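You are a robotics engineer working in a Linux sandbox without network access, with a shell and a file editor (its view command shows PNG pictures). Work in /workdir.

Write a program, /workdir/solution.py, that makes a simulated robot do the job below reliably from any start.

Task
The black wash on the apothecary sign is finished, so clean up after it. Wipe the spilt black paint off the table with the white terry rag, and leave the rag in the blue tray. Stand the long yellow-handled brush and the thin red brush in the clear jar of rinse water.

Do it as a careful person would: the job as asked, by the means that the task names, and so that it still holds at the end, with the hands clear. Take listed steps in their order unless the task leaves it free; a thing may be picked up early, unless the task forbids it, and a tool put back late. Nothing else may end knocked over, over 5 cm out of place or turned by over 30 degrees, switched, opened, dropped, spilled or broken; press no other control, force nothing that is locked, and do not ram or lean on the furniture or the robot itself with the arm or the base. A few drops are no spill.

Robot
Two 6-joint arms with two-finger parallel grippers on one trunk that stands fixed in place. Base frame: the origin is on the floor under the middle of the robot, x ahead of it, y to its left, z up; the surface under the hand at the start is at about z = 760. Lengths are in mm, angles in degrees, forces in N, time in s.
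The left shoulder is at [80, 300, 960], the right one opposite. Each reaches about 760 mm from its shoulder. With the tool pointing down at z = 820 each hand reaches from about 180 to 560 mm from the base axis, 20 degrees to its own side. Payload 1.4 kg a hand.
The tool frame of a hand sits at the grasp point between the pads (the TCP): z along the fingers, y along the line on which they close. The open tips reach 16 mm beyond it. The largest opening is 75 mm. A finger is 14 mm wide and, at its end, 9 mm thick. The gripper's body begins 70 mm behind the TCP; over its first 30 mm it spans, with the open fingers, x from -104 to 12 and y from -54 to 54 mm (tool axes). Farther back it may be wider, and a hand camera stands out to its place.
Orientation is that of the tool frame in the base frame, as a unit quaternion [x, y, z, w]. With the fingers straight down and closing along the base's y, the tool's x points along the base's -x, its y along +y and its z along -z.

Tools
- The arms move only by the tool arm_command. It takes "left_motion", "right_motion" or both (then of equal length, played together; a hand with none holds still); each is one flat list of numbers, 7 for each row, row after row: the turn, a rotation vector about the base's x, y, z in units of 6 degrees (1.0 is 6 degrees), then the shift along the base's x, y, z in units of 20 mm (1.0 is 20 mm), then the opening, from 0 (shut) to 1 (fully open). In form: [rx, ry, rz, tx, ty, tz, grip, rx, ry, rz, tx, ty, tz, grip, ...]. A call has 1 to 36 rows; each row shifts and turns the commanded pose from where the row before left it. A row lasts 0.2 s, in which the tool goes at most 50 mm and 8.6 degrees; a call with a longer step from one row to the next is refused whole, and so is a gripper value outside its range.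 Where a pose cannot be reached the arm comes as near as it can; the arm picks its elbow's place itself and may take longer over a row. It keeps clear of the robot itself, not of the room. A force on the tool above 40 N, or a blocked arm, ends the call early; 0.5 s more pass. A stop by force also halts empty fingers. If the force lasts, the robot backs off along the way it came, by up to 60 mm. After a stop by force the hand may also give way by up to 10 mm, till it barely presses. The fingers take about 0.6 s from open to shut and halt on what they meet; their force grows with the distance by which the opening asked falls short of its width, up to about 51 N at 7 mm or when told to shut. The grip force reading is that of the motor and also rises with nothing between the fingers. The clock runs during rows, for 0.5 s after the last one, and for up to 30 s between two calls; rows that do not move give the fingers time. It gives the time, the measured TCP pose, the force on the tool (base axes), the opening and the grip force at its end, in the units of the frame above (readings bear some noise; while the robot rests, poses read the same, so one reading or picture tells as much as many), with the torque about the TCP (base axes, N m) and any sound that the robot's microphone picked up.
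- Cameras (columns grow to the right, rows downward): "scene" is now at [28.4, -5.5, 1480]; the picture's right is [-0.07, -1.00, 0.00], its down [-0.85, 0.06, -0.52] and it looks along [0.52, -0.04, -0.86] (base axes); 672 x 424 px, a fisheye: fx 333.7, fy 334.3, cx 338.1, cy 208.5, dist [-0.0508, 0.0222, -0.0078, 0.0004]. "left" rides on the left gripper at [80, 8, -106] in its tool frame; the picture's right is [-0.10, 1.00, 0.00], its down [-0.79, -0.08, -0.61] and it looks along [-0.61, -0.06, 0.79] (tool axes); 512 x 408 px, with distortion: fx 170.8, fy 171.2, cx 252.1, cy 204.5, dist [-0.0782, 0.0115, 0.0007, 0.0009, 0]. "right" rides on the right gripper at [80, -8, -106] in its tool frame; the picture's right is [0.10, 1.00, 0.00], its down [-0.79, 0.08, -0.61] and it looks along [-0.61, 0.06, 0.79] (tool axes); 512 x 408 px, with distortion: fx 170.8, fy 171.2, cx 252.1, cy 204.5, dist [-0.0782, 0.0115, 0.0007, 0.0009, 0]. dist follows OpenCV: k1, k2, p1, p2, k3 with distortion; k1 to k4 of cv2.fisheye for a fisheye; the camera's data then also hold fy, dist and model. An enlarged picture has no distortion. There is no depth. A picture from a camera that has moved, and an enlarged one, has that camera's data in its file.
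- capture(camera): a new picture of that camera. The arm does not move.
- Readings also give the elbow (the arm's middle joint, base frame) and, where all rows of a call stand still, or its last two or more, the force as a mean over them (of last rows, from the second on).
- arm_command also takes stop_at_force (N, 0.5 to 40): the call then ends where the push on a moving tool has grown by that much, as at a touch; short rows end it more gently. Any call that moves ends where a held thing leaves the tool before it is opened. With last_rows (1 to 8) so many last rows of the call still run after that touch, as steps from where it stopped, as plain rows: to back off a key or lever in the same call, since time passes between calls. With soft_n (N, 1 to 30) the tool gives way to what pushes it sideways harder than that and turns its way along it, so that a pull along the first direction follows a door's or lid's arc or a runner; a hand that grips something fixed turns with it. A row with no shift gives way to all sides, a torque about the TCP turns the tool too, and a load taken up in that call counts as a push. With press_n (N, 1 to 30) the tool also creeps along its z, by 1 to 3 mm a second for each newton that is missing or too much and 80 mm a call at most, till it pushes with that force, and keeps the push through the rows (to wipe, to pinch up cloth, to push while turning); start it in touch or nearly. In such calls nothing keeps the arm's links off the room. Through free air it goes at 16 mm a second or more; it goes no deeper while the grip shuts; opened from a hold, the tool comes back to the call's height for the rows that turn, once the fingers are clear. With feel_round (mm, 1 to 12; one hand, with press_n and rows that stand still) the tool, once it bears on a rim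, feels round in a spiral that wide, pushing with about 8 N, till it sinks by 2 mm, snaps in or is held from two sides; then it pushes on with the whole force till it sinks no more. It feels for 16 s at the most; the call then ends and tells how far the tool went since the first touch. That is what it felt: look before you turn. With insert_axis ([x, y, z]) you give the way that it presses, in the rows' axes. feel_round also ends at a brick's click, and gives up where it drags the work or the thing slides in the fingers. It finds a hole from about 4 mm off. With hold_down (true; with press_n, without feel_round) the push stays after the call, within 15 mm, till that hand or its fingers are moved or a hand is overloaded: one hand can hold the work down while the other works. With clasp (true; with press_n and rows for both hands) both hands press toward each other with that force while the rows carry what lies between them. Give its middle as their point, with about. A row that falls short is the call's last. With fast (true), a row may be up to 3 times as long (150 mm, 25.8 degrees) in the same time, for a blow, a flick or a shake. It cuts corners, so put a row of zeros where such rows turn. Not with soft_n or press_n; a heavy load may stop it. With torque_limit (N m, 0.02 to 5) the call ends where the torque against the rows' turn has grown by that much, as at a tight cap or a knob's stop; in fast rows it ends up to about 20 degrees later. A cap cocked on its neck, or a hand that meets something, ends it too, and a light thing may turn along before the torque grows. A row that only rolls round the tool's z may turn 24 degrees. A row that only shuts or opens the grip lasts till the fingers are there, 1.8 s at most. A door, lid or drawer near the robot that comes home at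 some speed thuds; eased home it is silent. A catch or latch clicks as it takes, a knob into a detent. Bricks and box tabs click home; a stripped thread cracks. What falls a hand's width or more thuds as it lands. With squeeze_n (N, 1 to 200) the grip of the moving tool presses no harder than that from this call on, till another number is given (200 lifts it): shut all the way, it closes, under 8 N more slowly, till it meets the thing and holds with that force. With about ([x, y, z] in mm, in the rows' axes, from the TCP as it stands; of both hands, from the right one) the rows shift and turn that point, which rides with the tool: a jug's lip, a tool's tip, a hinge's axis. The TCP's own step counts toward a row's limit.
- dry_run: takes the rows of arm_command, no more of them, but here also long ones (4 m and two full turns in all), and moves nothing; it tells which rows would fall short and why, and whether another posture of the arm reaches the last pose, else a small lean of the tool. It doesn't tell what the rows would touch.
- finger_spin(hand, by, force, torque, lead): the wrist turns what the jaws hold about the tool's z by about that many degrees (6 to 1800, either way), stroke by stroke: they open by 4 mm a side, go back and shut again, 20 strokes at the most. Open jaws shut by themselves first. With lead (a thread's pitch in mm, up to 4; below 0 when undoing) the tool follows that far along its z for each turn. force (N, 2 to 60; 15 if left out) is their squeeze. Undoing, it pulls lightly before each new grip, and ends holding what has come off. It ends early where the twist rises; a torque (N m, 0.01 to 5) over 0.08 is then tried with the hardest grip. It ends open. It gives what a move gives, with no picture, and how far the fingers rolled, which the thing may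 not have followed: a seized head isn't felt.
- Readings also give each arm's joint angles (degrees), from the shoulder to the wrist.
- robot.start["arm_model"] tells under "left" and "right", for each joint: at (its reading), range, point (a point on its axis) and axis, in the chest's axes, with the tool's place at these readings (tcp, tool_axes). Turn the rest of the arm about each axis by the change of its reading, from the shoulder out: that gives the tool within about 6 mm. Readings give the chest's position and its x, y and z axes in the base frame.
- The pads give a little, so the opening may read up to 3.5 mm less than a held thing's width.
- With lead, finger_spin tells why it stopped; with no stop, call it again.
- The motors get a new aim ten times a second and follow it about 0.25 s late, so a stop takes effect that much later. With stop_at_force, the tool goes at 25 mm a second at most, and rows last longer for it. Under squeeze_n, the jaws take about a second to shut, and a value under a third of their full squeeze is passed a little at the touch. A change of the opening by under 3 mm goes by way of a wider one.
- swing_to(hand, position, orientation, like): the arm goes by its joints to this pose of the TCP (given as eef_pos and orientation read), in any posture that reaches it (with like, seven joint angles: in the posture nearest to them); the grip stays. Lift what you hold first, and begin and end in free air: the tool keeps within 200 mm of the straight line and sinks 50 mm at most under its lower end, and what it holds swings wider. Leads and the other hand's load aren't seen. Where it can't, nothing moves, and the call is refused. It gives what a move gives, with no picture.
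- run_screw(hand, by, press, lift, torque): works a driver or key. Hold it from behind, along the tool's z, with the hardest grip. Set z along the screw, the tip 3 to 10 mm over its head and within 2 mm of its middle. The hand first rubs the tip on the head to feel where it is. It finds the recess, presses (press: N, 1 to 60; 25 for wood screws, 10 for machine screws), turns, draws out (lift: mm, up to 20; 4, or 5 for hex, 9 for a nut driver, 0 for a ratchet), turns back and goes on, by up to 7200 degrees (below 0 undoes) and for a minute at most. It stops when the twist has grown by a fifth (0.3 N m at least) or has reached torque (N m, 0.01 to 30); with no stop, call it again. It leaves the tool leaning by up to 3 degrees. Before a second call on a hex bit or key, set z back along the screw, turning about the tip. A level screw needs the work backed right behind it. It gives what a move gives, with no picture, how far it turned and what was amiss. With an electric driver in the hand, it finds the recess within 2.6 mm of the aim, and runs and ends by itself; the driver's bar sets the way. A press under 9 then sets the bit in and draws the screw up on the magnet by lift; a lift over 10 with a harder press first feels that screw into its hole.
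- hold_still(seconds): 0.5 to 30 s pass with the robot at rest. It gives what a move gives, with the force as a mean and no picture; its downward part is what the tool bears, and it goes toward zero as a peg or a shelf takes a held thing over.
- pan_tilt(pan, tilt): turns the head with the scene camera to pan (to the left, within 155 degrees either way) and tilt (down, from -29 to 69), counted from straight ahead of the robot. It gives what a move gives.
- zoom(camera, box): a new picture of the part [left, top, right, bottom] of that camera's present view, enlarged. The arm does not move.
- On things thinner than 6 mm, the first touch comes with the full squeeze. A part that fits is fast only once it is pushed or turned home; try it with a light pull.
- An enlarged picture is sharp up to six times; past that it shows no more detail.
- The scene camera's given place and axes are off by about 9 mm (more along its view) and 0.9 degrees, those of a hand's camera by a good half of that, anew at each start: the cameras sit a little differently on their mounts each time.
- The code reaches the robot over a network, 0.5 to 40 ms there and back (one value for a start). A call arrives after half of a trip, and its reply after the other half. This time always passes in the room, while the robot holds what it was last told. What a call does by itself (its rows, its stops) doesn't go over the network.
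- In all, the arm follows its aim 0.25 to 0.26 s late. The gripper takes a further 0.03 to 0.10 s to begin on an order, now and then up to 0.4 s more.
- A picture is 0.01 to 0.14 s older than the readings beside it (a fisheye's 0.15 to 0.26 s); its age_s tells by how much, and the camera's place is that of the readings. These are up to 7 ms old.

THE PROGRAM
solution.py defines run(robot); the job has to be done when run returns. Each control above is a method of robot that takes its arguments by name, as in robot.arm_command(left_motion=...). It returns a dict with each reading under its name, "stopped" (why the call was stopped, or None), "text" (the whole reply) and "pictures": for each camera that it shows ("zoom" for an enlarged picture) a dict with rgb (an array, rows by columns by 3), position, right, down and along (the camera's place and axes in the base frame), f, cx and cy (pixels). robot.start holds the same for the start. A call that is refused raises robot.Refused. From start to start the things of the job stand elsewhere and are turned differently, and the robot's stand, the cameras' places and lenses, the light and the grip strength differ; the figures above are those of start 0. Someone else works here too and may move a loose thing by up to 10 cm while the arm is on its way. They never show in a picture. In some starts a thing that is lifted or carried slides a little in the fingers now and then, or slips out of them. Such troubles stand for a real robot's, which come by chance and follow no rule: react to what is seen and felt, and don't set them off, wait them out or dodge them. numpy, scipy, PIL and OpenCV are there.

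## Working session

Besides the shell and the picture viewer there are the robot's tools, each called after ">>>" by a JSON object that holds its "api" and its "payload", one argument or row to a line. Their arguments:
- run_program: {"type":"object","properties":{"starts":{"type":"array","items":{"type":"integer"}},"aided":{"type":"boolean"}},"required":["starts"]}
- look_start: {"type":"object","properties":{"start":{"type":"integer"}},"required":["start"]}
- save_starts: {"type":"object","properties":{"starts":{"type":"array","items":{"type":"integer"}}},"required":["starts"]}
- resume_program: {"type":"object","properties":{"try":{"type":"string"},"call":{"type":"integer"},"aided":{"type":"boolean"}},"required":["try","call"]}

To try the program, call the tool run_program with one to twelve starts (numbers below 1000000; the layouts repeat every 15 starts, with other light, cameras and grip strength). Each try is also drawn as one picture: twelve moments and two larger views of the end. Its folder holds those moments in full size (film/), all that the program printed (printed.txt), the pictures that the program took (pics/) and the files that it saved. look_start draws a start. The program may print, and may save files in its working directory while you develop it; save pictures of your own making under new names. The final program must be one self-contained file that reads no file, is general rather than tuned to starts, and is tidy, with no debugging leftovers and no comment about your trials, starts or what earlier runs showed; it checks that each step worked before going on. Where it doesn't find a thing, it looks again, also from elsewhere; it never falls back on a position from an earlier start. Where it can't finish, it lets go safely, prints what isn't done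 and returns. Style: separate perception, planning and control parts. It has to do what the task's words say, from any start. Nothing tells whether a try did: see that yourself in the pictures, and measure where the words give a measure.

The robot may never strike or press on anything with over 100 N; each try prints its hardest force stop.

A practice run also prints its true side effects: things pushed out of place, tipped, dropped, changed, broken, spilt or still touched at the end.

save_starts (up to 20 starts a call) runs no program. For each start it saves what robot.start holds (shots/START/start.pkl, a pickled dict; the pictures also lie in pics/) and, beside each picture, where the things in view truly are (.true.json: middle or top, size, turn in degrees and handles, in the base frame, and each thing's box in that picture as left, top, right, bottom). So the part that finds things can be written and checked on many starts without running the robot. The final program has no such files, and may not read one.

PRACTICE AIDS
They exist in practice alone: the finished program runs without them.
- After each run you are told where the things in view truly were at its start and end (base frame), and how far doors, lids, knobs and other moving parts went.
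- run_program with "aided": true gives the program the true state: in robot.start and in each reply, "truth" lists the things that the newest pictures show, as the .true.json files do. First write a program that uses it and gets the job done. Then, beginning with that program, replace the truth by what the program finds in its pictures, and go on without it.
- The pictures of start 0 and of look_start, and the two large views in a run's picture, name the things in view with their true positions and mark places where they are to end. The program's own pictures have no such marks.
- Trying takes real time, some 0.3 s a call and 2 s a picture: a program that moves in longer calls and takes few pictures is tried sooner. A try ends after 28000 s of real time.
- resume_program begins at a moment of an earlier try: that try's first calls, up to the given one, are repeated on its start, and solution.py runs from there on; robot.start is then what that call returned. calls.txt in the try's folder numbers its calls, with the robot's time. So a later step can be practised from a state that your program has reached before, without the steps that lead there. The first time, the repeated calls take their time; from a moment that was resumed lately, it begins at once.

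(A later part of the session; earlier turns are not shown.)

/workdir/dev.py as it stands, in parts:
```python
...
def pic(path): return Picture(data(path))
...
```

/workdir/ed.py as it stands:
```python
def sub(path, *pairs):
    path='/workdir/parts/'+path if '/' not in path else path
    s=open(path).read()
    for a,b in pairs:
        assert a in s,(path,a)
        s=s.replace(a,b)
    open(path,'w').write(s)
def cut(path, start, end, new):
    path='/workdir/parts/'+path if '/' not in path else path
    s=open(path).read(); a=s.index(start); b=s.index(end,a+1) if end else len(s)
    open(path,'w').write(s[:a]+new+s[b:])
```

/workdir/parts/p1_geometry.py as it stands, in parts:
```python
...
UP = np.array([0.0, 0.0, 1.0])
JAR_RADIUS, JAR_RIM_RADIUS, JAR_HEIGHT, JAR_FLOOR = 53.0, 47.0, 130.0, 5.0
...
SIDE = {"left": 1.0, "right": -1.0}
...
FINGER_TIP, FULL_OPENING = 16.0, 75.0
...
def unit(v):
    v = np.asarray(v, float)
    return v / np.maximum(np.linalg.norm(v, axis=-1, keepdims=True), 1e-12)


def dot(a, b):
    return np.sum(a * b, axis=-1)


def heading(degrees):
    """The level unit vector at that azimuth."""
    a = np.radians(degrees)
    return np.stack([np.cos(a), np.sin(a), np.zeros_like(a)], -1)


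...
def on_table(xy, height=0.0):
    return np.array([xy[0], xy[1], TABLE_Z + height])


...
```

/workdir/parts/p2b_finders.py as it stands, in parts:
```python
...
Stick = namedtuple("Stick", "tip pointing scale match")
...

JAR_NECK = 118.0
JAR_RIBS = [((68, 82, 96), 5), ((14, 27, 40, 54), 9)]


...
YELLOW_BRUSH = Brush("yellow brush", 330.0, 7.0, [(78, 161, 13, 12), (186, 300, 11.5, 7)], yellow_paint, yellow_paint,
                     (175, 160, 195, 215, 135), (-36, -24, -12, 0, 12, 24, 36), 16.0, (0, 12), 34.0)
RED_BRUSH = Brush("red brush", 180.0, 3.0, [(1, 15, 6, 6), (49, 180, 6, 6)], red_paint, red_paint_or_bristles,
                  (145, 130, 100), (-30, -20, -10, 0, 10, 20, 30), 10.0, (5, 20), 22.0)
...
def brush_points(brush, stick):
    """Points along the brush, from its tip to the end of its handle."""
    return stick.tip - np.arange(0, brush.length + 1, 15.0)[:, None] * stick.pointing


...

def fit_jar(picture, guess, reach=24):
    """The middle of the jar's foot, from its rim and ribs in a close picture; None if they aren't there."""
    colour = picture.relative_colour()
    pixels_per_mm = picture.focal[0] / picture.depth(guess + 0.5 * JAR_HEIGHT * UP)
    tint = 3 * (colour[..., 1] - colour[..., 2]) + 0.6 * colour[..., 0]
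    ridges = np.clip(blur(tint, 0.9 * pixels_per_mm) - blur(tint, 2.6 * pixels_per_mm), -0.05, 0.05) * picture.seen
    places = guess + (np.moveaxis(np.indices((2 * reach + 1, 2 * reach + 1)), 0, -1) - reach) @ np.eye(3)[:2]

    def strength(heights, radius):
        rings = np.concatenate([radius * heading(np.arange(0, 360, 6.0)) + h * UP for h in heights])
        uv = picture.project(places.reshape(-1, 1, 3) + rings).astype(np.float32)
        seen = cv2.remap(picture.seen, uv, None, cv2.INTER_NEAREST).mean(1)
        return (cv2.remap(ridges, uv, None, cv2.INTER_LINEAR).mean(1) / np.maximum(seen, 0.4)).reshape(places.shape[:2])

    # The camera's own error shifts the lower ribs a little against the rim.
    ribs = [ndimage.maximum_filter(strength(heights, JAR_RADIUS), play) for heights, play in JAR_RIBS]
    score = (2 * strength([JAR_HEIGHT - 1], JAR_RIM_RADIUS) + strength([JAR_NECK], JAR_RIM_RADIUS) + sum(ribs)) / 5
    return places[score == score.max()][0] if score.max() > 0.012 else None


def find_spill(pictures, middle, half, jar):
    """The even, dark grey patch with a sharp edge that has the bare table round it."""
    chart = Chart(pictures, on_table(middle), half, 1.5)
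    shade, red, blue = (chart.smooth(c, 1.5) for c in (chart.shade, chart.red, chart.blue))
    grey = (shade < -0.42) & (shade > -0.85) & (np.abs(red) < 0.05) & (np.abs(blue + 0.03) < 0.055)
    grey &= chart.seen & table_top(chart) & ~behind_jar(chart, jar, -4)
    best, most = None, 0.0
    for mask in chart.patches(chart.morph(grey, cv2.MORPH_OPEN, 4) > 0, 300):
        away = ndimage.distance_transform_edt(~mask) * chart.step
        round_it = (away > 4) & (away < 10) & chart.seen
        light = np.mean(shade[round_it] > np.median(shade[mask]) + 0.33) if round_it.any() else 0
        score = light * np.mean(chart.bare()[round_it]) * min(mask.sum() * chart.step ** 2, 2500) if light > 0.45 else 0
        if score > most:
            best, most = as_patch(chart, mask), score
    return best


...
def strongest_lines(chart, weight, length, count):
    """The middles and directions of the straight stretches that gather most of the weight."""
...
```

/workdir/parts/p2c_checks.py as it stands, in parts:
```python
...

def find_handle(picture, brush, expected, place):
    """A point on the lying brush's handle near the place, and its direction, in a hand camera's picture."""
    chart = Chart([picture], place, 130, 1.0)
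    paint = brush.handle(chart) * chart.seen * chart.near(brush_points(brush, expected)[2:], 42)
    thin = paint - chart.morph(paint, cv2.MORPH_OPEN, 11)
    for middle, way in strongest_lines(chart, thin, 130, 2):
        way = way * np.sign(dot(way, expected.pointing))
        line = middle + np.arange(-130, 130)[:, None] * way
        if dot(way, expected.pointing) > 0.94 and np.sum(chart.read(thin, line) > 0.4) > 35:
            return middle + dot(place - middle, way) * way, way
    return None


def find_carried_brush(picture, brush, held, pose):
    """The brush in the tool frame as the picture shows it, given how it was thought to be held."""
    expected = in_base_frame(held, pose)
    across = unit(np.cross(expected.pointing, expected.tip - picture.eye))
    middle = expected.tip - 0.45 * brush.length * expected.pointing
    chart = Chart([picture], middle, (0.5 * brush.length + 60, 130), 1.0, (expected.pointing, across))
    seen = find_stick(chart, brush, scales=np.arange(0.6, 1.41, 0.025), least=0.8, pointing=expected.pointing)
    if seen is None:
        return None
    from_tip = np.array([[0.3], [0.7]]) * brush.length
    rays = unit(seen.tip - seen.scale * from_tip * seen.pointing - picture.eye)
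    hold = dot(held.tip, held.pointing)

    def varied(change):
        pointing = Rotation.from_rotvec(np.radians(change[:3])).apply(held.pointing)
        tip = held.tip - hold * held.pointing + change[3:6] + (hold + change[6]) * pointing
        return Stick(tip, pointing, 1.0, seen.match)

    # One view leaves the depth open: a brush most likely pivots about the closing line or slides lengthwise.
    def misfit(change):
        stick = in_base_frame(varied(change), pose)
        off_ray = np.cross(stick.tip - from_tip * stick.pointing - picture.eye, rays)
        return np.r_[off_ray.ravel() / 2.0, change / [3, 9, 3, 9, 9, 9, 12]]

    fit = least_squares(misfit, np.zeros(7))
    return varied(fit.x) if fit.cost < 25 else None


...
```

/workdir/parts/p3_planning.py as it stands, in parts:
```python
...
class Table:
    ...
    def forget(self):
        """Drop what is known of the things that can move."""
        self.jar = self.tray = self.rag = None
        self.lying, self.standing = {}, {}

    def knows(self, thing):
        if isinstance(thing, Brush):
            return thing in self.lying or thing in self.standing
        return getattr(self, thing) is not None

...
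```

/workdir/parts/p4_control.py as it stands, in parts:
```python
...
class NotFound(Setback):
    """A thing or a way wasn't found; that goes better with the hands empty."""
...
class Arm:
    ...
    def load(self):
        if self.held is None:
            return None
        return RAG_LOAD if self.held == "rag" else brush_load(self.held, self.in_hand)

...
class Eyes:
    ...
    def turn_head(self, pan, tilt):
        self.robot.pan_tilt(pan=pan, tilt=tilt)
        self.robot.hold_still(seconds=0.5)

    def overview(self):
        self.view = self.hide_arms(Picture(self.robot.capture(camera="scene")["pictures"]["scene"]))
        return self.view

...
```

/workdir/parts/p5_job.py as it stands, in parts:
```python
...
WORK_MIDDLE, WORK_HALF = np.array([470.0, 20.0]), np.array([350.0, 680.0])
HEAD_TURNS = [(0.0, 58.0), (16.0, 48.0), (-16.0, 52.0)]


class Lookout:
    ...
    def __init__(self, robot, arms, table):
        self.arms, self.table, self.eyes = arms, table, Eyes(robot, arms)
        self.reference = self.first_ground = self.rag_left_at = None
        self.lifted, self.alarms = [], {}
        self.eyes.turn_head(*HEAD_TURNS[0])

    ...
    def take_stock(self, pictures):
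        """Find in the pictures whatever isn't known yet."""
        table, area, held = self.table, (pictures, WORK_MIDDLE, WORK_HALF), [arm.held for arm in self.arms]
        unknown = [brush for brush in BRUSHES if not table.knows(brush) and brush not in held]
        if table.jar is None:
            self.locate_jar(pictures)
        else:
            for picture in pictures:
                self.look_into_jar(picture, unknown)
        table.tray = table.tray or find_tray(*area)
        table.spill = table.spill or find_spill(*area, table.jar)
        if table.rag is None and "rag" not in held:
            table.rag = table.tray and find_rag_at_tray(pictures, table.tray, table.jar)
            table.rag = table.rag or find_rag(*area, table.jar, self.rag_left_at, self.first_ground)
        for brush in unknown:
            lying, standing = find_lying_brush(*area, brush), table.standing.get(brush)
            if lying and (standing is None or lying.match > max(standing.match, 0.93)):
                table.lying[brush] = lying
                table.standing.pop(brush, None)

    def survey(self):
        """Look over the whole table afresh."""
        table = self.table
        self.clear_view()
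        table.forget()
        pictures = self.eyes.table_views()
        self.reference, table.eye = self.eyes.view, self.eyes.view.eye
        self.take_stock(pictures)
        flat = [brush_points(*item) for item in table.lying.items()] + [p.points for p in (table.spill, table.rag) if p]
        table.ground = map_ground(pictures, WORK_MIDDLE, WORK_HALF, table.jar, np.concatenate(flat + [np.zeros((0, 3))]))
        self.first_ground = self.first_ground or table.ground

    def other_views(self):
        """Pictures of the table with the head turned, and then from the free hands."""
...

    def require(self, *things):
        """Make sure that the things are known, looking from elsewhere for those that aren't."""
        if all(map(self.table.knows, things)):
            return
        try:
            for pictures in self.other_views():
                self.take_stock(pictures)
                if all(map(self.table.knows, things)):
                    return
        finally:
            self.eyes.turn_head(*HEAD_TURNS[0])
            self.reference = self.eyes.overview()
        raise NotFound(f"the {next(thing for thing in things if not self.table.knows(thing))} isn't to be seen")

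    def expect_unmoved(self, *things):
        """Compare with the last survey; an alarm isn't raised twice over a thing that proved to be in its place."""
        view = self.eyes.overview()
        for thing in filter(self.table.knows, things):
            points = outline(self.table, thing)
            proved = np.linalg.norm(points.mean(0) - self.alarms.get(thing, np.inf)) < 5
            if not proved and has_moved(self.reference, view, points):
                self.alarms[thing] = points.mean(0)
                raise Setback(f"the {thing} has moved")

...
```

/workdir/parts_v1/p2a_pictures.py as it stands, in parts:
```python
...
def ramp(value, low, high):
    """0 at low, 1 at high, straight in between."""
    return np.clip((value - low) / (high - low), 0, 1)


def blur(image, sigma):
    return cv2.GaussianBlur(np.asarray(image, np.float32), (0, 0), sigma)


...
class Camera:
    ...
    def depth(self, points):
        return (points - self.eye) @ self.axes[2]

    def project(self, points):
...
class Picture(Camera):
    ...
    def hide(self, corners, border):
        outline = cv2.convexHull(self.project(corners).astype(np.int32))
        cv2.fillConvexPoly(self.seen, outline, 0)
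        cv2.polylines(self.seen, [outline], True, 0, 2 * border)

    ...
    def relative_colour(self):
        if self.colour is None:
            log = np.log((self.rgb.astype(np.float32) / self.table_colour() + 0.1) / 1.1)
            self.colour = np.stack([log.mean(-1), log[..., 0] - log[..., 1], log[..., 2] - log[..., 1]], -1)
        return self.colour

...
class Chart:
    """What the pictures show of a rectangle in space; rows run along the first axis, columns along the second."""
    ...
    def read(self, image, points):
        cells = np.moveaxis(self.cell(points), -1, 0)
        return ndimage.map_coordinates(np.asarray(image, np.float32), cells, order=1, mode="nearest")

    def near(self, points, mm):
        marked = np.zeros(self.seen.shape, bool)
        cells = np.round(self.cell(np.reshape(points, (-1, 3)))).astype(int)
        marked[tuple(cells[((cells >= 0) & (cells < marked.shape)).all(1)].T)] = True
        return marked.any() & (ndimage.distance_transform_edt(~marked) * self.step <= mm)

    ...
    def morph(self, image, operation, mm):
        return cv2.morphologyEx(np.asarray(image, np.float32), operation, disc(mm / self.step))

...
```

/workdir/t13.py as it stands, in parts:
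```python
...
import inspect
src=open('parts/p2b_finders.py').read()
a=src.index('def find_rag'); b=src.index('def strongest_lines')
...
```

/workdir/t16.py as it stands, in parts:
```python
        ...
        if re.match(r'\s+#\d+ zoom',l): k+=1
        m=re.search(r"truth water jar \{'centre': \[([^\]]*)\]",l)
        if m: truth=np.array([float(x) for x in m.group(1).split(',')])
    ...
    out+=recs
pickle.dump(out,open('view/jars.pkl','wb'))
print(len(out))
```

```bash
cd /workdir && cat > t17.py <<'EOF'
from dev import *
recs=pickle.load(open('view/jars.pkl','rb'))
def parts(picture, guess, reach=24):
    colour = picture.relative_colour()
    pixels_per_mm = picture.focal[0] / picture.depth(guess + 0.5 * JAR_HEIGHT * UP)
    tint = 3 * (colour[..., 1] - colour[..., 2]) + 0.6 * colour[..., 0]
    ridges = np.clip(blur(tint, 0.9 * pixels_per_mm) - blur(tint, 2.6 * pixels_per_mm), -0.05, 0.05) * picture.seen
    places = guess + (np.moveaxis(np.indices((2 * reach + 1, 2 * reach + 1)), 0, -1) - reach) @ np.eye(3)[:2]
    def strength(heights, radius):
        rings = np.concatenate([radius * heading(np.arange(0, 360, 6.0)) + h * UP for h in heights])
        uv = picture.project(places.reshape(-1, 1, 3) + rings).astype(np.float32)
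        seen = cv2.remap(picture.seen, uv, None, cv2.INTER_NEAREST).mean(1)
        return (cv2.remap(ridges, uv, None, cv2.INTER_LINEAR).mean(1) / np.maximum(seen, 0.4)).reshape(places.shape[:2])
    ribs = [ndimage.maximum_filter(strength(heights, JAR_RADIUS), play) for heights, play in JAR_RIBS]
    a,b=strength([JAR_HEIGHT - 1], JAR_RIM_RADIUS), strength([JAR_NECK], JAR_RIM_RADIUS)
    score = (2 * a + b + sum(ribs)) / 5
    i=np.unravel_index(score.argmax(),score.shape)
    p=places[i]
    hull=p+np.concatenate([JAR_RADIUS*heading(np.arange(0,360,30.)),JAR_RIM_RADIUS*heading(np.arange(0,360,30.))+JAR_HEIGHT*UP])
    reg=np.zeros(picture.seen.shape,np.uint8); cv2.fillConvexPoly(reg,cv2.convexHull(picture.project(hull).astype(np.int32)),1)
    rms=np.sqrt(np.mean(ridges[reg>0]**2))
    return p,score.max(),a[i],b[i],ribs[0][i],ribs[1][i],rms,(score.max()-score.mean())/score.std()
seen=set()
for f,g,t in recs:
    key=(f.split('/')[1],tuple(np.round(g/15)))
    r=parts(pic(f),g)
    key=key+(round(r[1]*1000),)
    if key in seen: continue
    seen.add(key)
    print(f.replace('runs/','').replace('/pics','')[:-9], 'err %4.0f'%(np.linalg.norm(r[0][:2]-t[:2]) if t is not None else -1), 'guess err %4.0f'%(np.linalg.norm(g[:2]-t[:2]) if t is not None else -1), ' '.join('%5.1f'%(1000*x) for x in r[1:7]), 'z %.1f'%r[7], 'ratio %.2f'%(r[1]/r[6]))
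EOF
python3 t17.py
```

```text
010_start6/009 err    9 guess err   12  19.9  27.3  -2.3  30.4  16.9  31.4 z 5.9 ratio 0.63
010_start6/045 err    9 guess err    9  17.6  22.7   3.3  27.7  11.8  32.9 z 6.1 ratio 0.54
010_start6/083 err    9 guess err   10  17.4  21.3   4.8  27.0  12.5  34.3 z 6.2 ratio 0.51
010_start7/009 err    3 guess err    4  20.9  20.9  19.5  18.4  24.7  30.9 z 6.3 ratio 0.68
011_start13/009 err   10 guess err   10  18.7  17.8  18.7  16.9  22.3  32.2 z 6.2 ratio 0.58
011_start13/098 err   11 guess err   12  18.2  22.0  14.0  14.9  18.0  32.7 z 7.3 ratio 0.56
011_start13/133 err   11 guess err   13  16.1  19.3   9.8  15.8  16.4  34.3 z 6.6 ratio 0.47
011_start7/009 err    3 guess err    4  20.4  20.2  19.5  17.6  24.3  31.0 z 6.2 ratio 0.66
011_start7/056 err    4 guess err    2  16.7  13.2  20.1  17.0  20.0  33.8 z 6.0 ratio 0.49
011_start7/094 err    4 guess err    3  14.1   8.3  17.5  16.9  19.5  35.7 z 5.5 ratio 0.39
012_start12/009 err   12 guess err    9  23.6  18.6  24.2  26.0  30.5  33.4 z 7.2 ratio 0.71
012_start12/016 err   12 guess err    9  29.3  28.3  30.5  28.9  30.4  33.2 z 8.4 ratio 0.88
012_start12/190 err   12 guess err    9  28.2  31.9  29.7  27.6  19.9  33.7 z 10.1 ratio 0.84
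012_start3/009 err   11 guess err   11  33.9  39.4  27.5  31.4  31.9  31.8 z 9.8 ratio 1.07
012_start3/102 err   11 guess err   11  38.0  46.2  33.5  32.5  31.3  29.2 z 10.5 ratio 1.30
012_start3/135 err   11 guess err   12  29.8  33.8  31.3  29.6  20.5  32.7 z 9.9 ratio 0.91
012_start3/167 err   11 guess err   12  24.4  21.7  30.1  28.8  19.7  33.8 z 8.8 ratio 0.72
012_start7/009 err    3 guess err    4  20.6  20.8  19.4  17.9  24.1  30.6 z 6.2 ratio 0.67
012_start7/016 err    3 guess err    4  20.3  19.7  19.7  17.8  24.5  30.7 z 6.1 ratio 0.66
012_start7/100 err    3 guess err    2  16.4  13.3  19.1  16.8  19.9  33.6 z 6.0 ratio 0.49
012_start7/134 err    4 guess err    5  14.7   9.1  20.0  16.8  18.5  35.5 z 5.9 ratio 0.41
013_start0/009 err    8 guess err    9  32.8  38.7  30.1  29.0  27.2  30.6 z 9.4 ratio 1.07
013_start0/105 err    8 guess err    7  28.3  34.0  26.4  27.1  20.1  33.3 z 9.9 ratio 0.85
013_start0/133 err    8 guess err    7  28.8  34.2  27.7  27.2  20.7  33.3 z 10.0 ratio 0.86
013_start0/221 err    8 guess err    9  23.2  24.7  21.8  25.2  19.4  34.9 z 8.8 ratio 0.66
013_start1/009 err   11 guess err   26  14.8  11.3  16.3  16.8  18.3  35.8 z 6.0 ratio 0.41
013_start1/016 err    6 guess err   13  15.4  -1.2  34.2  16.3  29.0  31.9 z 5.6 ratio 0.48
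013_start1/107 err    6 guess err   17  12.5  -5.2  31.4  22.3  18.9  32.4 z 5.2 ratio 0.38
013_start1/146 err   12 guess err   16  10.3   9.0   5.6  13.1  14.8  35.0 z 5.0 ratio 0.29
013_start1/147 err  255 guess err  260  14.1  21.4   7.1  10.5  10.5  37.8 z 4.2 ratio 0.37
013_start1/178 err   12 guess err   16  10.7   9.7   6.3  12.3  15.5  34.9 z 5.3 ratio 0.31
013_start1/210 err  255 guess err  257  14.5  21.3   7.6  11.4  11.2  37.8 z 4.2 ratio 0.38
013_start1/371 err   14 guess err   19  13.2  16.7   9.4  14.9   8.0  34.1 z 5.8 ratio 0.39
013_start1/372 err  206 guess err  199  13.8  14.8  14.9  11.9  12.6  38.1 z 3.6 ratio 0.36
013_start1/378 err   13 guess err   17  11.8  10.1  10.4  11.8  16.7  34.0 z 5.4 ratio 0.35
013_start1/399 err    6 guess err   16  10.8  -6.6  28.2  20.4  18.8  34.0 z 4.9 ratio 0.32
013_start2/009 err    8 guess err    9  20.5  13.4  29.0  20.2  26.6  32.5 z 5.9 ratio 0.63
013_start2/096 err    8 guess err    9  19.9  12.3  29.5  19.2  26.0  32.6 z 5.8 ratio 0.61
013_start2/132 err    9 guess err    9  19.5  18.4  23.7  16.6  20.3  33.5 z 7.0 ratio 0.58
013_start2/193 err    9 guess err    9  18.0  16.0  21.3  16.1  20.8  33.6 z 6.3 ratio 0.54
013_start4/009 err    9 guess err    9  29.9  32.8  27.4  26.7  29.6  32.6 z 9.2 ratio 0.92
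013_start4/129 err    9 guess err    7  28.4  32.5  28.2  26.5  22.3  34.0 z 9.6 ratio 0.84
013_start4/163 err    9 guess err    7  26.9  30.1  26.3  25.7  22.3  34.4 z 9.2 ratio 0.78
013_start5/009 err    5 guess err    6  34.9  40.9  24.3  35.6  33.1  30.7 z 8.7 ratio 1.14
013_start5/016 err    5 guess err    6  40.9  49.0  36.8  35.9  33.8  30.5 z 10.8 ratio 1.34
013_start5/107 err    5 guess err    3  35.6  45.8  32.2  31.4  22.5  33.5 z 11.1 ratio 1.06
013_start5/142 err    5 guess err    3  29.4  34.0  29.0  29.0  21.2  35.2 z 10.1 ratio 0.84
013_start6/009 err    9 guess err   13  20.9  29.6  -3.9  31.1  17.9  31.2 z 6.1 ratio 0.67
013_start6/016 err    9 guess err   12  20.0  27.6  -2.1  30.4  16.2  31.1 z 5.9 ratio 0.64
013_start6/104 err    9 guess err    9  17.7  23.5   2.5  27.6  11.6  32.5 z 6.0 ratio 0.55
013_start6/121 err    9 guess err    9  17.3  22.3   3.0  27.0  12.1  32.5 z 6.0 ratio 0.53
013_start6/161 err    9 guess err   10  14.6  18.7   0.4  23.8  11.3  34.5 z 5.4 ratio 0.42
```

```bash
cd /workdir && cat > t17.py <<'EOF'
from dev import *
recs=pickle.load(open('view/jars.pkl','rb'))
def parts(picture, guess, reach=24):
    colour = picture.relative_colour()
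    pixels_per_mm = picture.focal[0] / picture.depth(guess + 0.5 * JAR_HEIGHT * UP)
    tint = 3 * (colour[..., 1] - colour[..., 2]) + 0.6 * colour[..., 0]
    ridges = np.clip(blur(tint, 0.9 * pixels_per_mm) - blur(tint, 2.6 * pixels_per_mm), -0.05, 0.05) * picture.seen
    places = guess + (np.moveaxis(np.indices((2 * reach + 1, 2 * reach + 1)), 0, -1) - reach) @ np.eye(3)[:2]
    best=None
    for s in (0.96,0.97,0.98,0.99,1,1.01,1.02,1.03,1.04):
        def strength(heights, radius):
            rings = np.concatenate([radius * heading(np.arange(0, 360, 6.0)) + h * UP for h in heights])
            rings = (rings-65*UP)*s+65*UP
            uv = picture.project(places.reshape(-1, 1, 3) + rings).astype(np.float32)
            seen = cv2.remap(picture.seen, uv, None, cv2.INTER_NEAREST).mean(1)
            return (cv2.remap(ridges, uv, None, cv2.INTER_LINEAR).mean(1) / np.maximum(seen, 0.4)).reshape(places.shape[:2])
        ribs = [ndimage.maximum_filter(strength(heights, JAR_RADIUS), play) for heights, play in JAR_RIBS]
        a,b=strength([JAR_HEIGHT - 1], JAR_RIM_RADIUS), strength([JAR_NECK], JAR_RIM_RADIUS)
        score = (2 * a + b + sum(ribs)) / 5
        i=np.unravel_index(score.argmax(),score.shape)
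        p=places[i]
        r=(p,score.max(),a[i],b[i],ribs[0][i],ribs[1][i],s/1000,(score.max()-score.mean())/score.std())
        if best is None or r[1]>best[1]: best=r
    return best
want='start1/009 start1/016 start1/107 start1/146 start1/147 start1/371 start1/372 start1/399 012_start7/134 013_start6/161 013_start2/193 011_start13/133 013_start0/221'.split()
for f,g,t in recs:
    n=f.replace('runs/','').replace('/pics','')[:-9]
    if not any(n.endswith(w) for w in want): continue
    r=parts(pic(f),g)
    print(n, 'err %4.0f'%(np.linalg.norm(r[0][:2]-t[:2]) if t is not None else -1), ' '.join('%5.2f'%(1000*x) for x in r[1:7]), 'z %.1f'%r[7])
EOF
python3 t17.py
```

```text
011_start13/133 err    9 24.81 23.99 28.61 28.66 18.81  0.98 z 8.7
012_start7/134 err    4 30.27 35.16 29.73 29.68 21.61  0.98 z 10.0
013_start0/221 err    8 29.62 35.31 24.43 31.36 21.70  0.99 z 10.0
013_start1/009 err   12 18.15 13.75 21.34 21.83 20.06  0.97 z 6.4
013_start1/016 err   12 35.06 42.55 30.44 28.14 31.60  0.97 z 10.4
013_start1/107 err   12 31.98 40.35 31.00 27.41 20.78  0.97 z 10.7
013_start1/146 err   12 22.58 19.65 25.58 28.16 19.88  0.98 z 9.3
013_start1/147 err  255 14.68 21.37  8.55 11.48 10.63  0.99 z 4.4
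013_start1/371 err   13 15.30 25.51  5.90  9.56 10.02  0.99 z 6.8
013_start1/372 err  214 14.94 22.57  7.82 10.56 11.16  0.96 z 3.5
013_start1/399 err   12 28.72 32.27 30.15 27.37 21.57  0.98 z 10.1
013_start2/193 err    8 27.04 25.79 30.20 29.51 23.89  0.98 z 8.4
013_start6/161 err   12 25.65 24.76 29.82 27.92 20.97  1.03 z 8.8
```

```bash
cd /workdir && cat ed.py && python3 - <<'EOF'
from ed import *
cut('parts/p2b_finders.py','def fit_jar(','def find_spill(','''def fit_jar(picture, guess, reach=36):
    """The middle of the jar's foot, from its rim and ribs in a close picture; None if they don't stand out."""
    colour = picture.relative_colour()
    pixels_per_mm = picture.focal[0] / picture.depth(guess + 0.5 * JAR_HEIGHT * UP)
    tint = 3 * (colour[..., 1] - colour[..., 2]) + 0.6 * colour[..., 0]
    ridges = np.clip(blur(tint, 0.9 * pixels_per_mm) - blur(tint, 2.6 * pixels_per_mm), -0.05, 0.05) * picture.seen
    offsets = (np.moveaxis(np.indices((2 * reach + 121,) * 2), 0, -1) - reach - 60) @ np.eye(3)[:2]
    from_middle = np.linalg.norm(offsets[reach:-reach, reach:-reach], axis=-1)
    scores = np.zeros((len(JAR_SCALES), 2 * reach + 1, 2 * reach + 1))
    for heights, radius, play, weight in JAR_RINGS:
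        uv = [picture.project(guess + offsets + h * UP).astype(np.float32) for h in heights]
        plane = np.mean([cv2.remap(ridges, at, None, cv2.INTER_LINEAR) for at in uv], axis=0)
        for score, scale in zip(scores, JAR_SCALES):
            ring = ramp(np.abs(from_middle - scale * radius), 1, 0).astype(np.float32)
            score += weight * ndimage.maximum_filter(cv2.matchTemplate(plane, ring / ring.sum(), cv2.TM_CCORR), play)
    if scores.max() < scores.mean() + 5.8 * scores.std():
        return None
    return guess + offsets[60:-60, 60:-60][scores.max(0) == scores.max()][0]


''')
sub('parts/p2b_finders.py',('''JAR_NECK = 118.0
JAR_RIBS = [((68, 82, 96), 5), ((14, 27, 40, 54), 9)]
''','''# The jar's rim, neck and ribs: heights, radius, the play that the camera's own error calls for, and weight.
JAR_RINGS = [((129,), JAR_RIM_RADIUS, 1, 2), ((118,), JAR_RIM_RADIUS, 1, 1),
             ((68, 82, 96), JAR_RADIUS, 5, 1), ((14, 27, 40, 54), JAR_RADIUS, 9, 1)]
JAR_SCALES = np.arange(0.95, 1.055, 0.01)
'''))
EOF
cat > t17.py <<'EOF'
from dev import *
import inspect
src=open('parts/p2b_finders.py').read()
s=src[src.index('def fit_jar('):src.index('def find_spill(')].replace('''    if scores.max() < scores.mean() + 5.8 * scores.std():
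        return None
''','').replace('[0]\n\n\n','[0], (scores.max()-scores.mean())/scores.std(), scores.max()/5, JAR_SCALES[scores.max((1,2)).argmax()]\n').replace('fit_jar','fit2')
exec(s)
recs=pickle.load(open('view/jars.pkl','rb'))
seen=set();t0=time.time()
for f,g,t in recs:
    n=f.replace('runs/','').replace('/pics','')[:-9]
    p,z,sc,s=fit2(pic(f),g)
    key=(n[3:-4],round(z))
    if key in seen: continue
    seen.add(key)
    print(n,'err %4.0f'%np.linalg.norm(p[:2]-t[:2]),'z %.1f score %.1f scale %.2f'%(z,1000*sc,s))
print((time.time()-t0)/len(recs))
EOF
python3 t17.py
```

```text
def sub(path, *pairs):
    path='/workdir/parts/'+path if '/' not in path else path
    s=open(path).read()
    for a,b in pairs:
        assert a in s,(path,a)
        s=s.replace(a,b)
    open(path,'w').write(s)
def cut(path, start, end, new):
    path='/workdir/parts/'+path if '/' not in path else path
    s=open(path).read(); a=s.index(start); b=s.index(end,a+1) if end else len(s)
    open(path,'w').write(s[:a]+new+s[b:])
010_start6/009 err   13 z 11.9 score 30.1 scale 1.03
010_start6/083 err   13 z 11.3 score 25.5 scale 1.03
010_start7/009 err    3 z 16.7 score 37.6 scale 0.98
011_start13/009 err   10 z 12.4 score 27.0 scale 0.98
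011_start13/133 err   10 z 11.1 score 22.9 scale 0.98
011_start7/009 err    3 z 16.4 score 37.1 scale 0.98
011_start7/056 err    3 z 14.6 score 30.8 scale 0.98
011_start7/094 err    3 z 13.1 score 27.2 scale 0.98
012_start12/009 err   12 z 9.9 score 21.7 scale 1.00
012_start12/016 err   12 z 12.5 score 27.7 scale 1.00
012_start12/194 err   12 z 12.5 score 26.4 scale 1.00
012_start3/009 err   11 z 16.1 score 33.5 scale 0.99
012_start3/102 err   11 z 17.5 score 37.4 scale 0.99
012_start3/135 err   11 z 14.3 score 29.0 scale 0.99
012_start3/167 err   11 z 12.3 score 23.5 scale 0.99
012_start7/134 err    3 z 13.6 score 27.5 scale 0.98
013_start0/009 err    8 z 16.2 score 37.7 scale 0.98
013_start0/105 err    8 z 14.9 score 31.9 scale 0.99
013_start0/221 err    8 z 14.2 score 28.4 scale 0.98
013_start1/009 err   13 z 7.9 score 17.0 scale 0.97
013_start1/016 err   13 z 16.7 score 33.0 scale 0.97
013_start1/107 err   13 z 15.9 score 30.1 scale 0.97
013_start1/146 err   13 z 11.3 score 19.9 scale 0.97
013_start1/147 err  267 z 4.2 score 15.5 scale 0.95
013_start1/357 err   12 z 10.1 score 19.8 scale 0.97
013_start1/378 err   13 z 13.7 score 26.3 scale 0.97
013_start2/009 err    8 z 10.8 score 26.7 scale 0.98
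013_start2/132 err    8 z 13.2 score 28.1 scale 0.98
013_start4/009 err    9 z 15.4 score 33.0 scale 0.99
013_start4/129 err    9 z 13.9 score 30.9 scale 0.99
013_start4/163 err    9 z 13.1 score 28.8 scale 0.99
013_start5/009 err    5 z 11.9 score 33.4 scale 1.00
013_start5/016 err    5 z 16.5 score 38.4 scale 1.00
013_start5/073 err    5 z 16.5 score 38.5 scale 1.00
013_start5/142 err    5 z 13.5 score 27.4 scale 1.00
013_start6/104 err   13 z 12.7 score 28.9 scale 1.03
0.4551909863948822
```

```bash
cd /workdir && cat > t18.py <<'EOF'
from dev import *
src=open('parts/p2b_finders.py').read()
s=src[src.index('def fit_jar('):src.index('def find_spill(')].replace('''    if scores.max() < scores.mean() + 5.8 * scores.std():
        return None
''','').replace('[0]\n\n\n','[0], (scores.max()-scores.mean())/scores.std(), scores.max()/5\n').replace('fit_jar','fit2')
exec(s)
zs=[]
for r,j in (('013_start1',(436,-308)),('013_start5',None),('013_start0',None)):
  L=open(f'runs/{r}/log.txt').read()
  import re
  j=np.array([float(x) for x in re.search(r"truth water jar \{'centre': \[([^\]]*)\]",L).group(1).split(',')])
  for n,sg in (('014',1),('015',-1)):
    P=pic(f'runs/{r}/pics/{n}_zoom.png')
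    for x in range(300,801,100):
        for y in range(50,601,110):
            g=on_table((x,sg*y))
            if np.linalg.norm(g[:2]-j[:2])<130: continue
            zs.append((round(fit2(P,g)[1],1),r,x,sg*y))
zs.sort(reverse=True); print(zs[:12],len(zs))
EOF
python3 t18.py; grep -n -B14 -A3 "missed the red" runs/013_start0/log.txt | cut -c1-210 | head -40;  grep -n -B14 -A3 "missed the red" runs/013_start6/log.txt | cut -c1-210 | head -24
```

```text
[(np.float64(6.6), '013_start1', 600, -490), (np.float64(6.6), '013_start1', 300, -380), (np.float64(6.4), '013_start0', 500, 50), (np.float64(6.1), '013_start1', 600, -380), (np.float64(5.8), '013_start1', 700, 270), (np.float64(5.4), '013_start1', 400, 270), (np.float64(5.2), '013_start0', 800, -600), (np.float64(5.2), '013_start0', 300, -380), (np.float64(5.1), '013_start5', 600, 380), (np.float64(5.1), '013_start0', 500, 160), (np.float64(5.1), '013_start0', 300, 50), (np.float64(5.0), '013_start5', 400, 490)] 203
241-    plan_brush red brush Stick(tip [338.5 246.4 763. ] dir [-50.9  86.1  -0. ] az 121 scale 1.0 match 0.99) -> [Move(right cost 0.38 p [414.5 117.8 775. ] q [39.5 72.9 41.7 62.2 19.8 99.4]), None]
242-== take_brush red brush Move(right cost 0.38 p [414.5 117.8 775. ] q [39.5 72.9 41.7 62.2 19.8 99.4])
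243-    plan_route -> array(3, 6)
244-  #114 t=189 right travel at [424.4 102.2 831.4] tipz 816.4 lag [0.3 0.6 4.7] [ 0.9 -0.7 -0.2] w 33.9 F [-1.3, 0.2, 0.8]
245-  #115 capture {'camera': 'scene'}
246-    has_moved -> False
247-    has_moved -> False
248-  #116 capture {'camera': 'right'}
249-    find_handle red brush Stick(tip [338.5 246.4 763. ] dir [-50.9  86.1  -0. ] az 121 scale 1.0 match 0.99) -> [[406.1 112.7 763. ], [-0.5  0.9 -0. ]]
250-     truth detail brush {'centre': [455.0, 187.0, 763.0], 'yaw': 120.0, 'tilt': 0, 'foot_top_z': [760.0, 766.0]}
251-  #117 t=191 right glide at [407.3 113.9 803.7] tipz 788.7 lag [1.2 1.2 8.7] [ 0.9 -0.6 -0.2] w 33.9 F [-1.6, -2.2, 0.8]
252-  #122 t=194 right lower at [404.9 112.6 775.4] tipz 760.4 lag [-0.8  0.4 15.4] [ 0.9 -0.1 -0.4] w 33.9 F [-5.0, -6.3, 4.9]
253-  #124 t=198 right let_go at [408.9 115.4 775.5] tipz 760.5 lag [ 3.2  3.2 15.5] [ 1.7 -0.7 -0.2] w 33.9 F [-3.1, -3.2, 4.0]
254-  #124 t=198 right grip at [408.9 115.4 775.5] tipz 760.5 lag [ 3.2  3.2 15.5] [ 1.7 -0.7 -0.2] w 33.9 F [-3.1, -3.2, 4.0]
255:!! setback in take_brush the fingers missed the red brush
256:!! setback in put_in_jar the fingers missed the red brush
257-== recover
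258-  #125 t=200 right glide at [410.9  97.4 840.7] tipz 825.7 lag [-4.9  0.8 -6. ] [-0.2  0.7  0.1] w 33.9 F [-8.5, -5.0, -1.7]
259-  #126 capture {'camera': 'scene'}
190-    plan_brush red brush Stick(tip [359.  317.6 763. ] dir [63.7 77.1  0. ] az 50 scale 1.04 match 0.99) -> [Move(left cost 0.32 p [268.6 207.1 775.7] q [-27.9  13.1 141.8  29.6  -9.3 101.8]), None]
191-== take_brush red brush Move(left cost 0.32 p [268.6 207.1 775.7] q [-27.9  13.1 141.8  29.6  -9.3 101.8])
192-    plan_route -> array(3, 6)
193-     truth detail brush {'centre': [334.0, 312.0, 763.0], 'yaw': 51.0, 'tilt': 0, 'foot_top_z': [760.0, 766.0]}
194-  #89 t=148 left travel at [278.  214.7 832.4] tipz 816.6 lag [1.5 1.7 2.5] [ 0.3 -0.4  0.6] w 33.8 F [-0.5, 1.0, 0.8]
195-  #90 capture {'camera': 'scene'}
196-    has_moved -> False
197-    has_moved -> False
198-  #91 capture {'camera': 'left'}
199-    find_handle red brush Stick(tip [359.  317.6 763. ] dir [63.7 77.1  0. ] az 50 scale 1.04 match 0.99) -> [[258.7 215.  763. ], [0.6 0.8 0. ]]
200-  #92 t=149 left glide at [262.2 215.4 798. ] tipz 782.2 lag [3.  0.7 2.3] [ 0.1 -0.6 -0.1] w 33.8 F [-0.4, 0.3, 2.2]
201-  #96 t=152 left lower at [260.3 213.2 777.7] tipz 762.0 lag [ 4.  -1.8 10. ] [ 0.3 -0.7  0. ] w 33.9 F [-2.0, 0.4, 13.7]
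202-  #98 t=156 left let_go at [280.  199.4 778. ] tipz 762.3 lag [ 23.7 -15.6  11. ] [-3.1 -4.6 -0.4] w 33.7 F [0.2, -1.6, 10.2]
203-  #98 t=156 left grip at [280.  199.4 778. ] tipz 762.3 lag [ 23.7 -15.6  11. ] [-3.1 -4.6 -0.4] w 33.7 F [0.2, -1.6, 10.2]
204:!! setback in take_brush the fingers missed the red brush
205:!! setback in put_in_jar the fingers missed the red brush
206-== recover
207-  #99 t=158 left glide at [264.7 220.3 846.3] tipz 830.6 lag [-2.3 -0.3 -3.6] [0.3 0.8 0.3] w 33.9 F [-0.7, -1.2, -2.9]
208-  #100 capture {'camera': 'scene'}
```

```bash
cd /workdir && python3 - <<'EOF'
from ed import *
sub('parts/p2b_finders.py',('    if scores.max() < scores.mean() + 5.8 * scores.std():','    if scores.max() < max(scores.mean() + 6.2 * scores.std(), 0.06):'))
cut('parts/p2c_checks.py','def find_handle(','def find_carried_brush(','''def find_handle(picture, brush, expected, place):
    """A point well on the lying brush's handle near the place, and its direction, in a hand camera's picture."""
    chart = Chart([picture], place, 130, 1.0)
    paint = brush.handle(chart) * chart.seen * chart.near(brush_points(brush, expected)[2:], 42)
    thin = paint - chart.morph(paint, cv2.MORPH_OPEN, 11)
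    along = np.arange(-125, 126)
    for middle, way in strongest_lines(chart, thin, 130, 2):
        way = way * np.sign(dot(way, expected.pointing))
        nearest = middle + dot(place - middle, way) * way
        line = nearest + along[:, None] * way
        painted = chart.read(thin, line) > 0.4
        if dot(way, expected.pointing) > 0.94 and painted.sum() > 35:
            stretch = along[painted | (chart.read(chart.seen, line) < 0.9)]
            slide = np.clip(0, stretch.min() + 18, stretch.max() - 18)
            return (nearest + slide * way, way) if abs(slide) < 25 else None
    return None


''')
sub('parts/p5_job.py',
('''            if lying and (standing is None or lying.match > max(standing.match, 0.93)):
                table.lying[brush] = lying
                table.standing.pop(brush, None)
''','''            if lying and lying.match > max(standing.match if standing else 0, SURE_MATCH):
                table.lying[brush] = lying
                table.standing.pop(brush, None)
            elif lying:
                self.glimpses.setdefault(brush, lying)
'''),
('''        self.lifted, self.alarms = [], {}
''','''        self.lifted, self.alarms, self.glimpses = [], {}, {}
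'''),
('''        table.forget()
        pictures''','''        table.forget()
        self.glimpses.clear()
        pictures'''),
('''HEAD_TURNS = [(0.0, 58.0), (16.0, 48.0), (-16.0, 52.0)]
''','''HEAD_TURNS = [(0.0, 58.0), (16.0, 48.0), (-16.0, 52.0)]
SURE_MATCH = 0.925
'''))
cut('parts/p5_job.py','    def require(','    def expect_unmoved','''    def require(self, *things):
        """Make sure that the things are known: look from elsewhere, and at last settle for a doubtful glimpse."""
        table = self.table
        if all(map(table.knows, things)):
            return
        try:
            for pictures in self.other_views():
                self.take_stock(pictures)
                if all(map(table.knows, things)):
                    return
        finally:
            self.eyes.turn_head(*HEAD_TURNS[0])
            self.reference = self.eyes.overview()
        for thing in (thing for thing in things if not table.knows(thing)):
            if thing not in self.glimpses:
                raise NotFound(f"the {thing} isn't to be seen")
            table.lying[thing] = self.glimpses[thing]

''')
EOF
cat > t19.py <<'EOF'
# replay find_handle on logged hand pictures
from dev import *
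import re
for d in sorted(glob.glob('runs/01[2-9]_start*')):
    L=open(d+'/log.txt').read().split('\n')
    hp=sorted([f for f in glob.glob(d+'/pics/*_left.png')+glob.glob(d+'/pics/*_right.png') if '/000_' not in f], key=lambda f:int(os.path.basename(f).split('_')[0]))
    k=-1
    for l in L:
        if re.search(r"capture \{'camera': '(left|right)",l): k+=1
        m=re.search(r'== take_brush (\w+) brush Move\((\w+) cost \S+ p \[([^\]]*)\]',l)
        if m: mp=np.array(m.group(3).split(),float)
        m=re.search(r'find_handle (\w+) brush Stick\(tip \[([^\]]*)\] dir \[([^\]]*)\].*-> (.*)',l)
        if m:
            b=YELLOW_BRUSH if m.group(1)=='yellow' else RED_BRUSH
            st=Stick(np.array(m.group(2).split(),float),unit(np.array(m.group(3).split(),float)),1,1)
            place=st.tip+dot(mp-st.tip,st.pointing)*st.pointing
            P=pic(hp[k]); hand='left' if 'left' in hp[k] else 'right'
            # hide the fingers as the program does, from the camera's own place
            Rc=np.array([[-0.10,1,0],[-0.79,-0.08,-0.61],[-0.61,-0.06,0.79]]) if hand=='left' else np.array([[0.10,1,0],[-0.79,0.08,-0.61],[-0.61,0.06,0.79]])
            R=P.axes.T@Rc; p=P.eye-R@np.array([80,8*SIDE[hand],-106])
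            for side in (1,-1):
                tip = [(x, side * (17 + y), FINGER_TIP + 3) for x in (-12, 11) for y in (-4, 13)]
                root = [(x, side * (17 + y), -75) for x in (-80, 14) for y in (-4, 26)]
                P.hide(p + np.array(tip + root) @ R.T, 2)
            P.hide(p + np.array(list(product((-104, 16), (-58, 58), (-66, -100)))) @ R.T, 2)
            r=find_handle(P,b,st,place)
            print(d[5:],b,m.group(4)[:24],'->',None if r is None else r[0])
EOF
python3 t19.py
```

```text
012_start12 yellow brush [[ 576.3 -366.6  767. ], -> [ 576.2 -366.5  767. ]
012_start12 red brush [[426.6 260.3 763. ], [0 -> [426.6 260.3 763. ]
012_start12 red brush [[441.1 317.8 763. ], [1 -> [441.1 317.8 763. ]
012_start12 red brush [[410.5  53.2 763. ], [  -> [410.5  53.2 763. ]
012_start3 yellow brush [[653.1 177.7 767. ], [- -> [653.3 177.8 767. ]
012_start3 yellow brush [[354.4 446.9 767. ], [- -> [354.4 446.9 767. ]
012_start3 red brush [[267.9 463.6 763. ], [- -> [267.9 463.6 763. ]
012_start7 yellow brush [[ 568.9 -369.9  767. ], -> [ 568.9 -369.9  767. ]
012_start7 red brush [[498.2 145.5 763. ], [- -> [498.2 145.5 763. ]
013_start0 yellow brush [[ 520.1 -314.2  767. ], -> [ 520.1 -314.3  767. ]
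013_start0 red brush [[376.4 308.2 763. ], [  -> [376.4 308.2 763. ]
013_start0 red brush [[406.1 112.7 763. ], [- -> [406.1 112.8 763. ]
013_start0 red brush [[481.3 143.9 763. ], [- -> [481.2 143.9 763. ]
013_start0 red brush [[442.3  45.1 763. ], [- -> [442.3  45.1 763. ]
013_start1 yellow brush [[ 555.  -344.6  767. ], -> [ 555.  -344.6  767. ]
013_start1 red brush [[398.  134.4 763. ], [- -> [398.  134.4 763. ]
013_start1 yellow brush None -> None
013_start1 yellow brush None -> None
013_start1 yellow brush None -> None
013_start1 yellow brush None -> None
013_start1 red brush None -> None
013_start1 red brush None -> None
013_start2 yellow brush [[ 533.3 -321.6  767. ], -> [ 533.4 -321.7  767. ]
013_start2 red brush [[300.9 205.6 763. ], [  -> [300.9 205.6 763. ]
013_start2 red brush [[351.8  78.9 763. ], [  -> [351.7  79.  763. ]
013_start4 yellow brush [[ 521.1 -228.6  767. ], -> [ 521.  -228.6  767. ]
013_start4 red brush [[299.  139.8 763. ], [0 -> [299.1 141.8 763. ]
013_start5 yellow brush [[ 577.4 -372.4  767. ], -> [ 577.4 -372.4  767. ]
013_start5 red brush [[533.2 311.9 763. ], [- -> [533.2 311.9 763. ]
013_start6 yellow brush [[ 508.  -341.5  767. ], -> [ 508.  -341.4  767. ]
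013_start6 red brush [[258.7 215.  763. ], [0 -> None
013_start6 red brush [[304.5 269.8 763. ], [0 -> [304.5 269.8 763. ]
```

```bash
cd /workdir && ./build.sh && cat build.sh
```

```text
1718 solution.py
#!/bin/bash
cd /workdir
if [ "$1" = final ]; then cat parts/p*.py > solution.py; else cat parts/p*.py dbg/log.py > solution.py; fi
python -c "import ast;ast.parse(open('solution.py').read())" && wc -l solution.py
```

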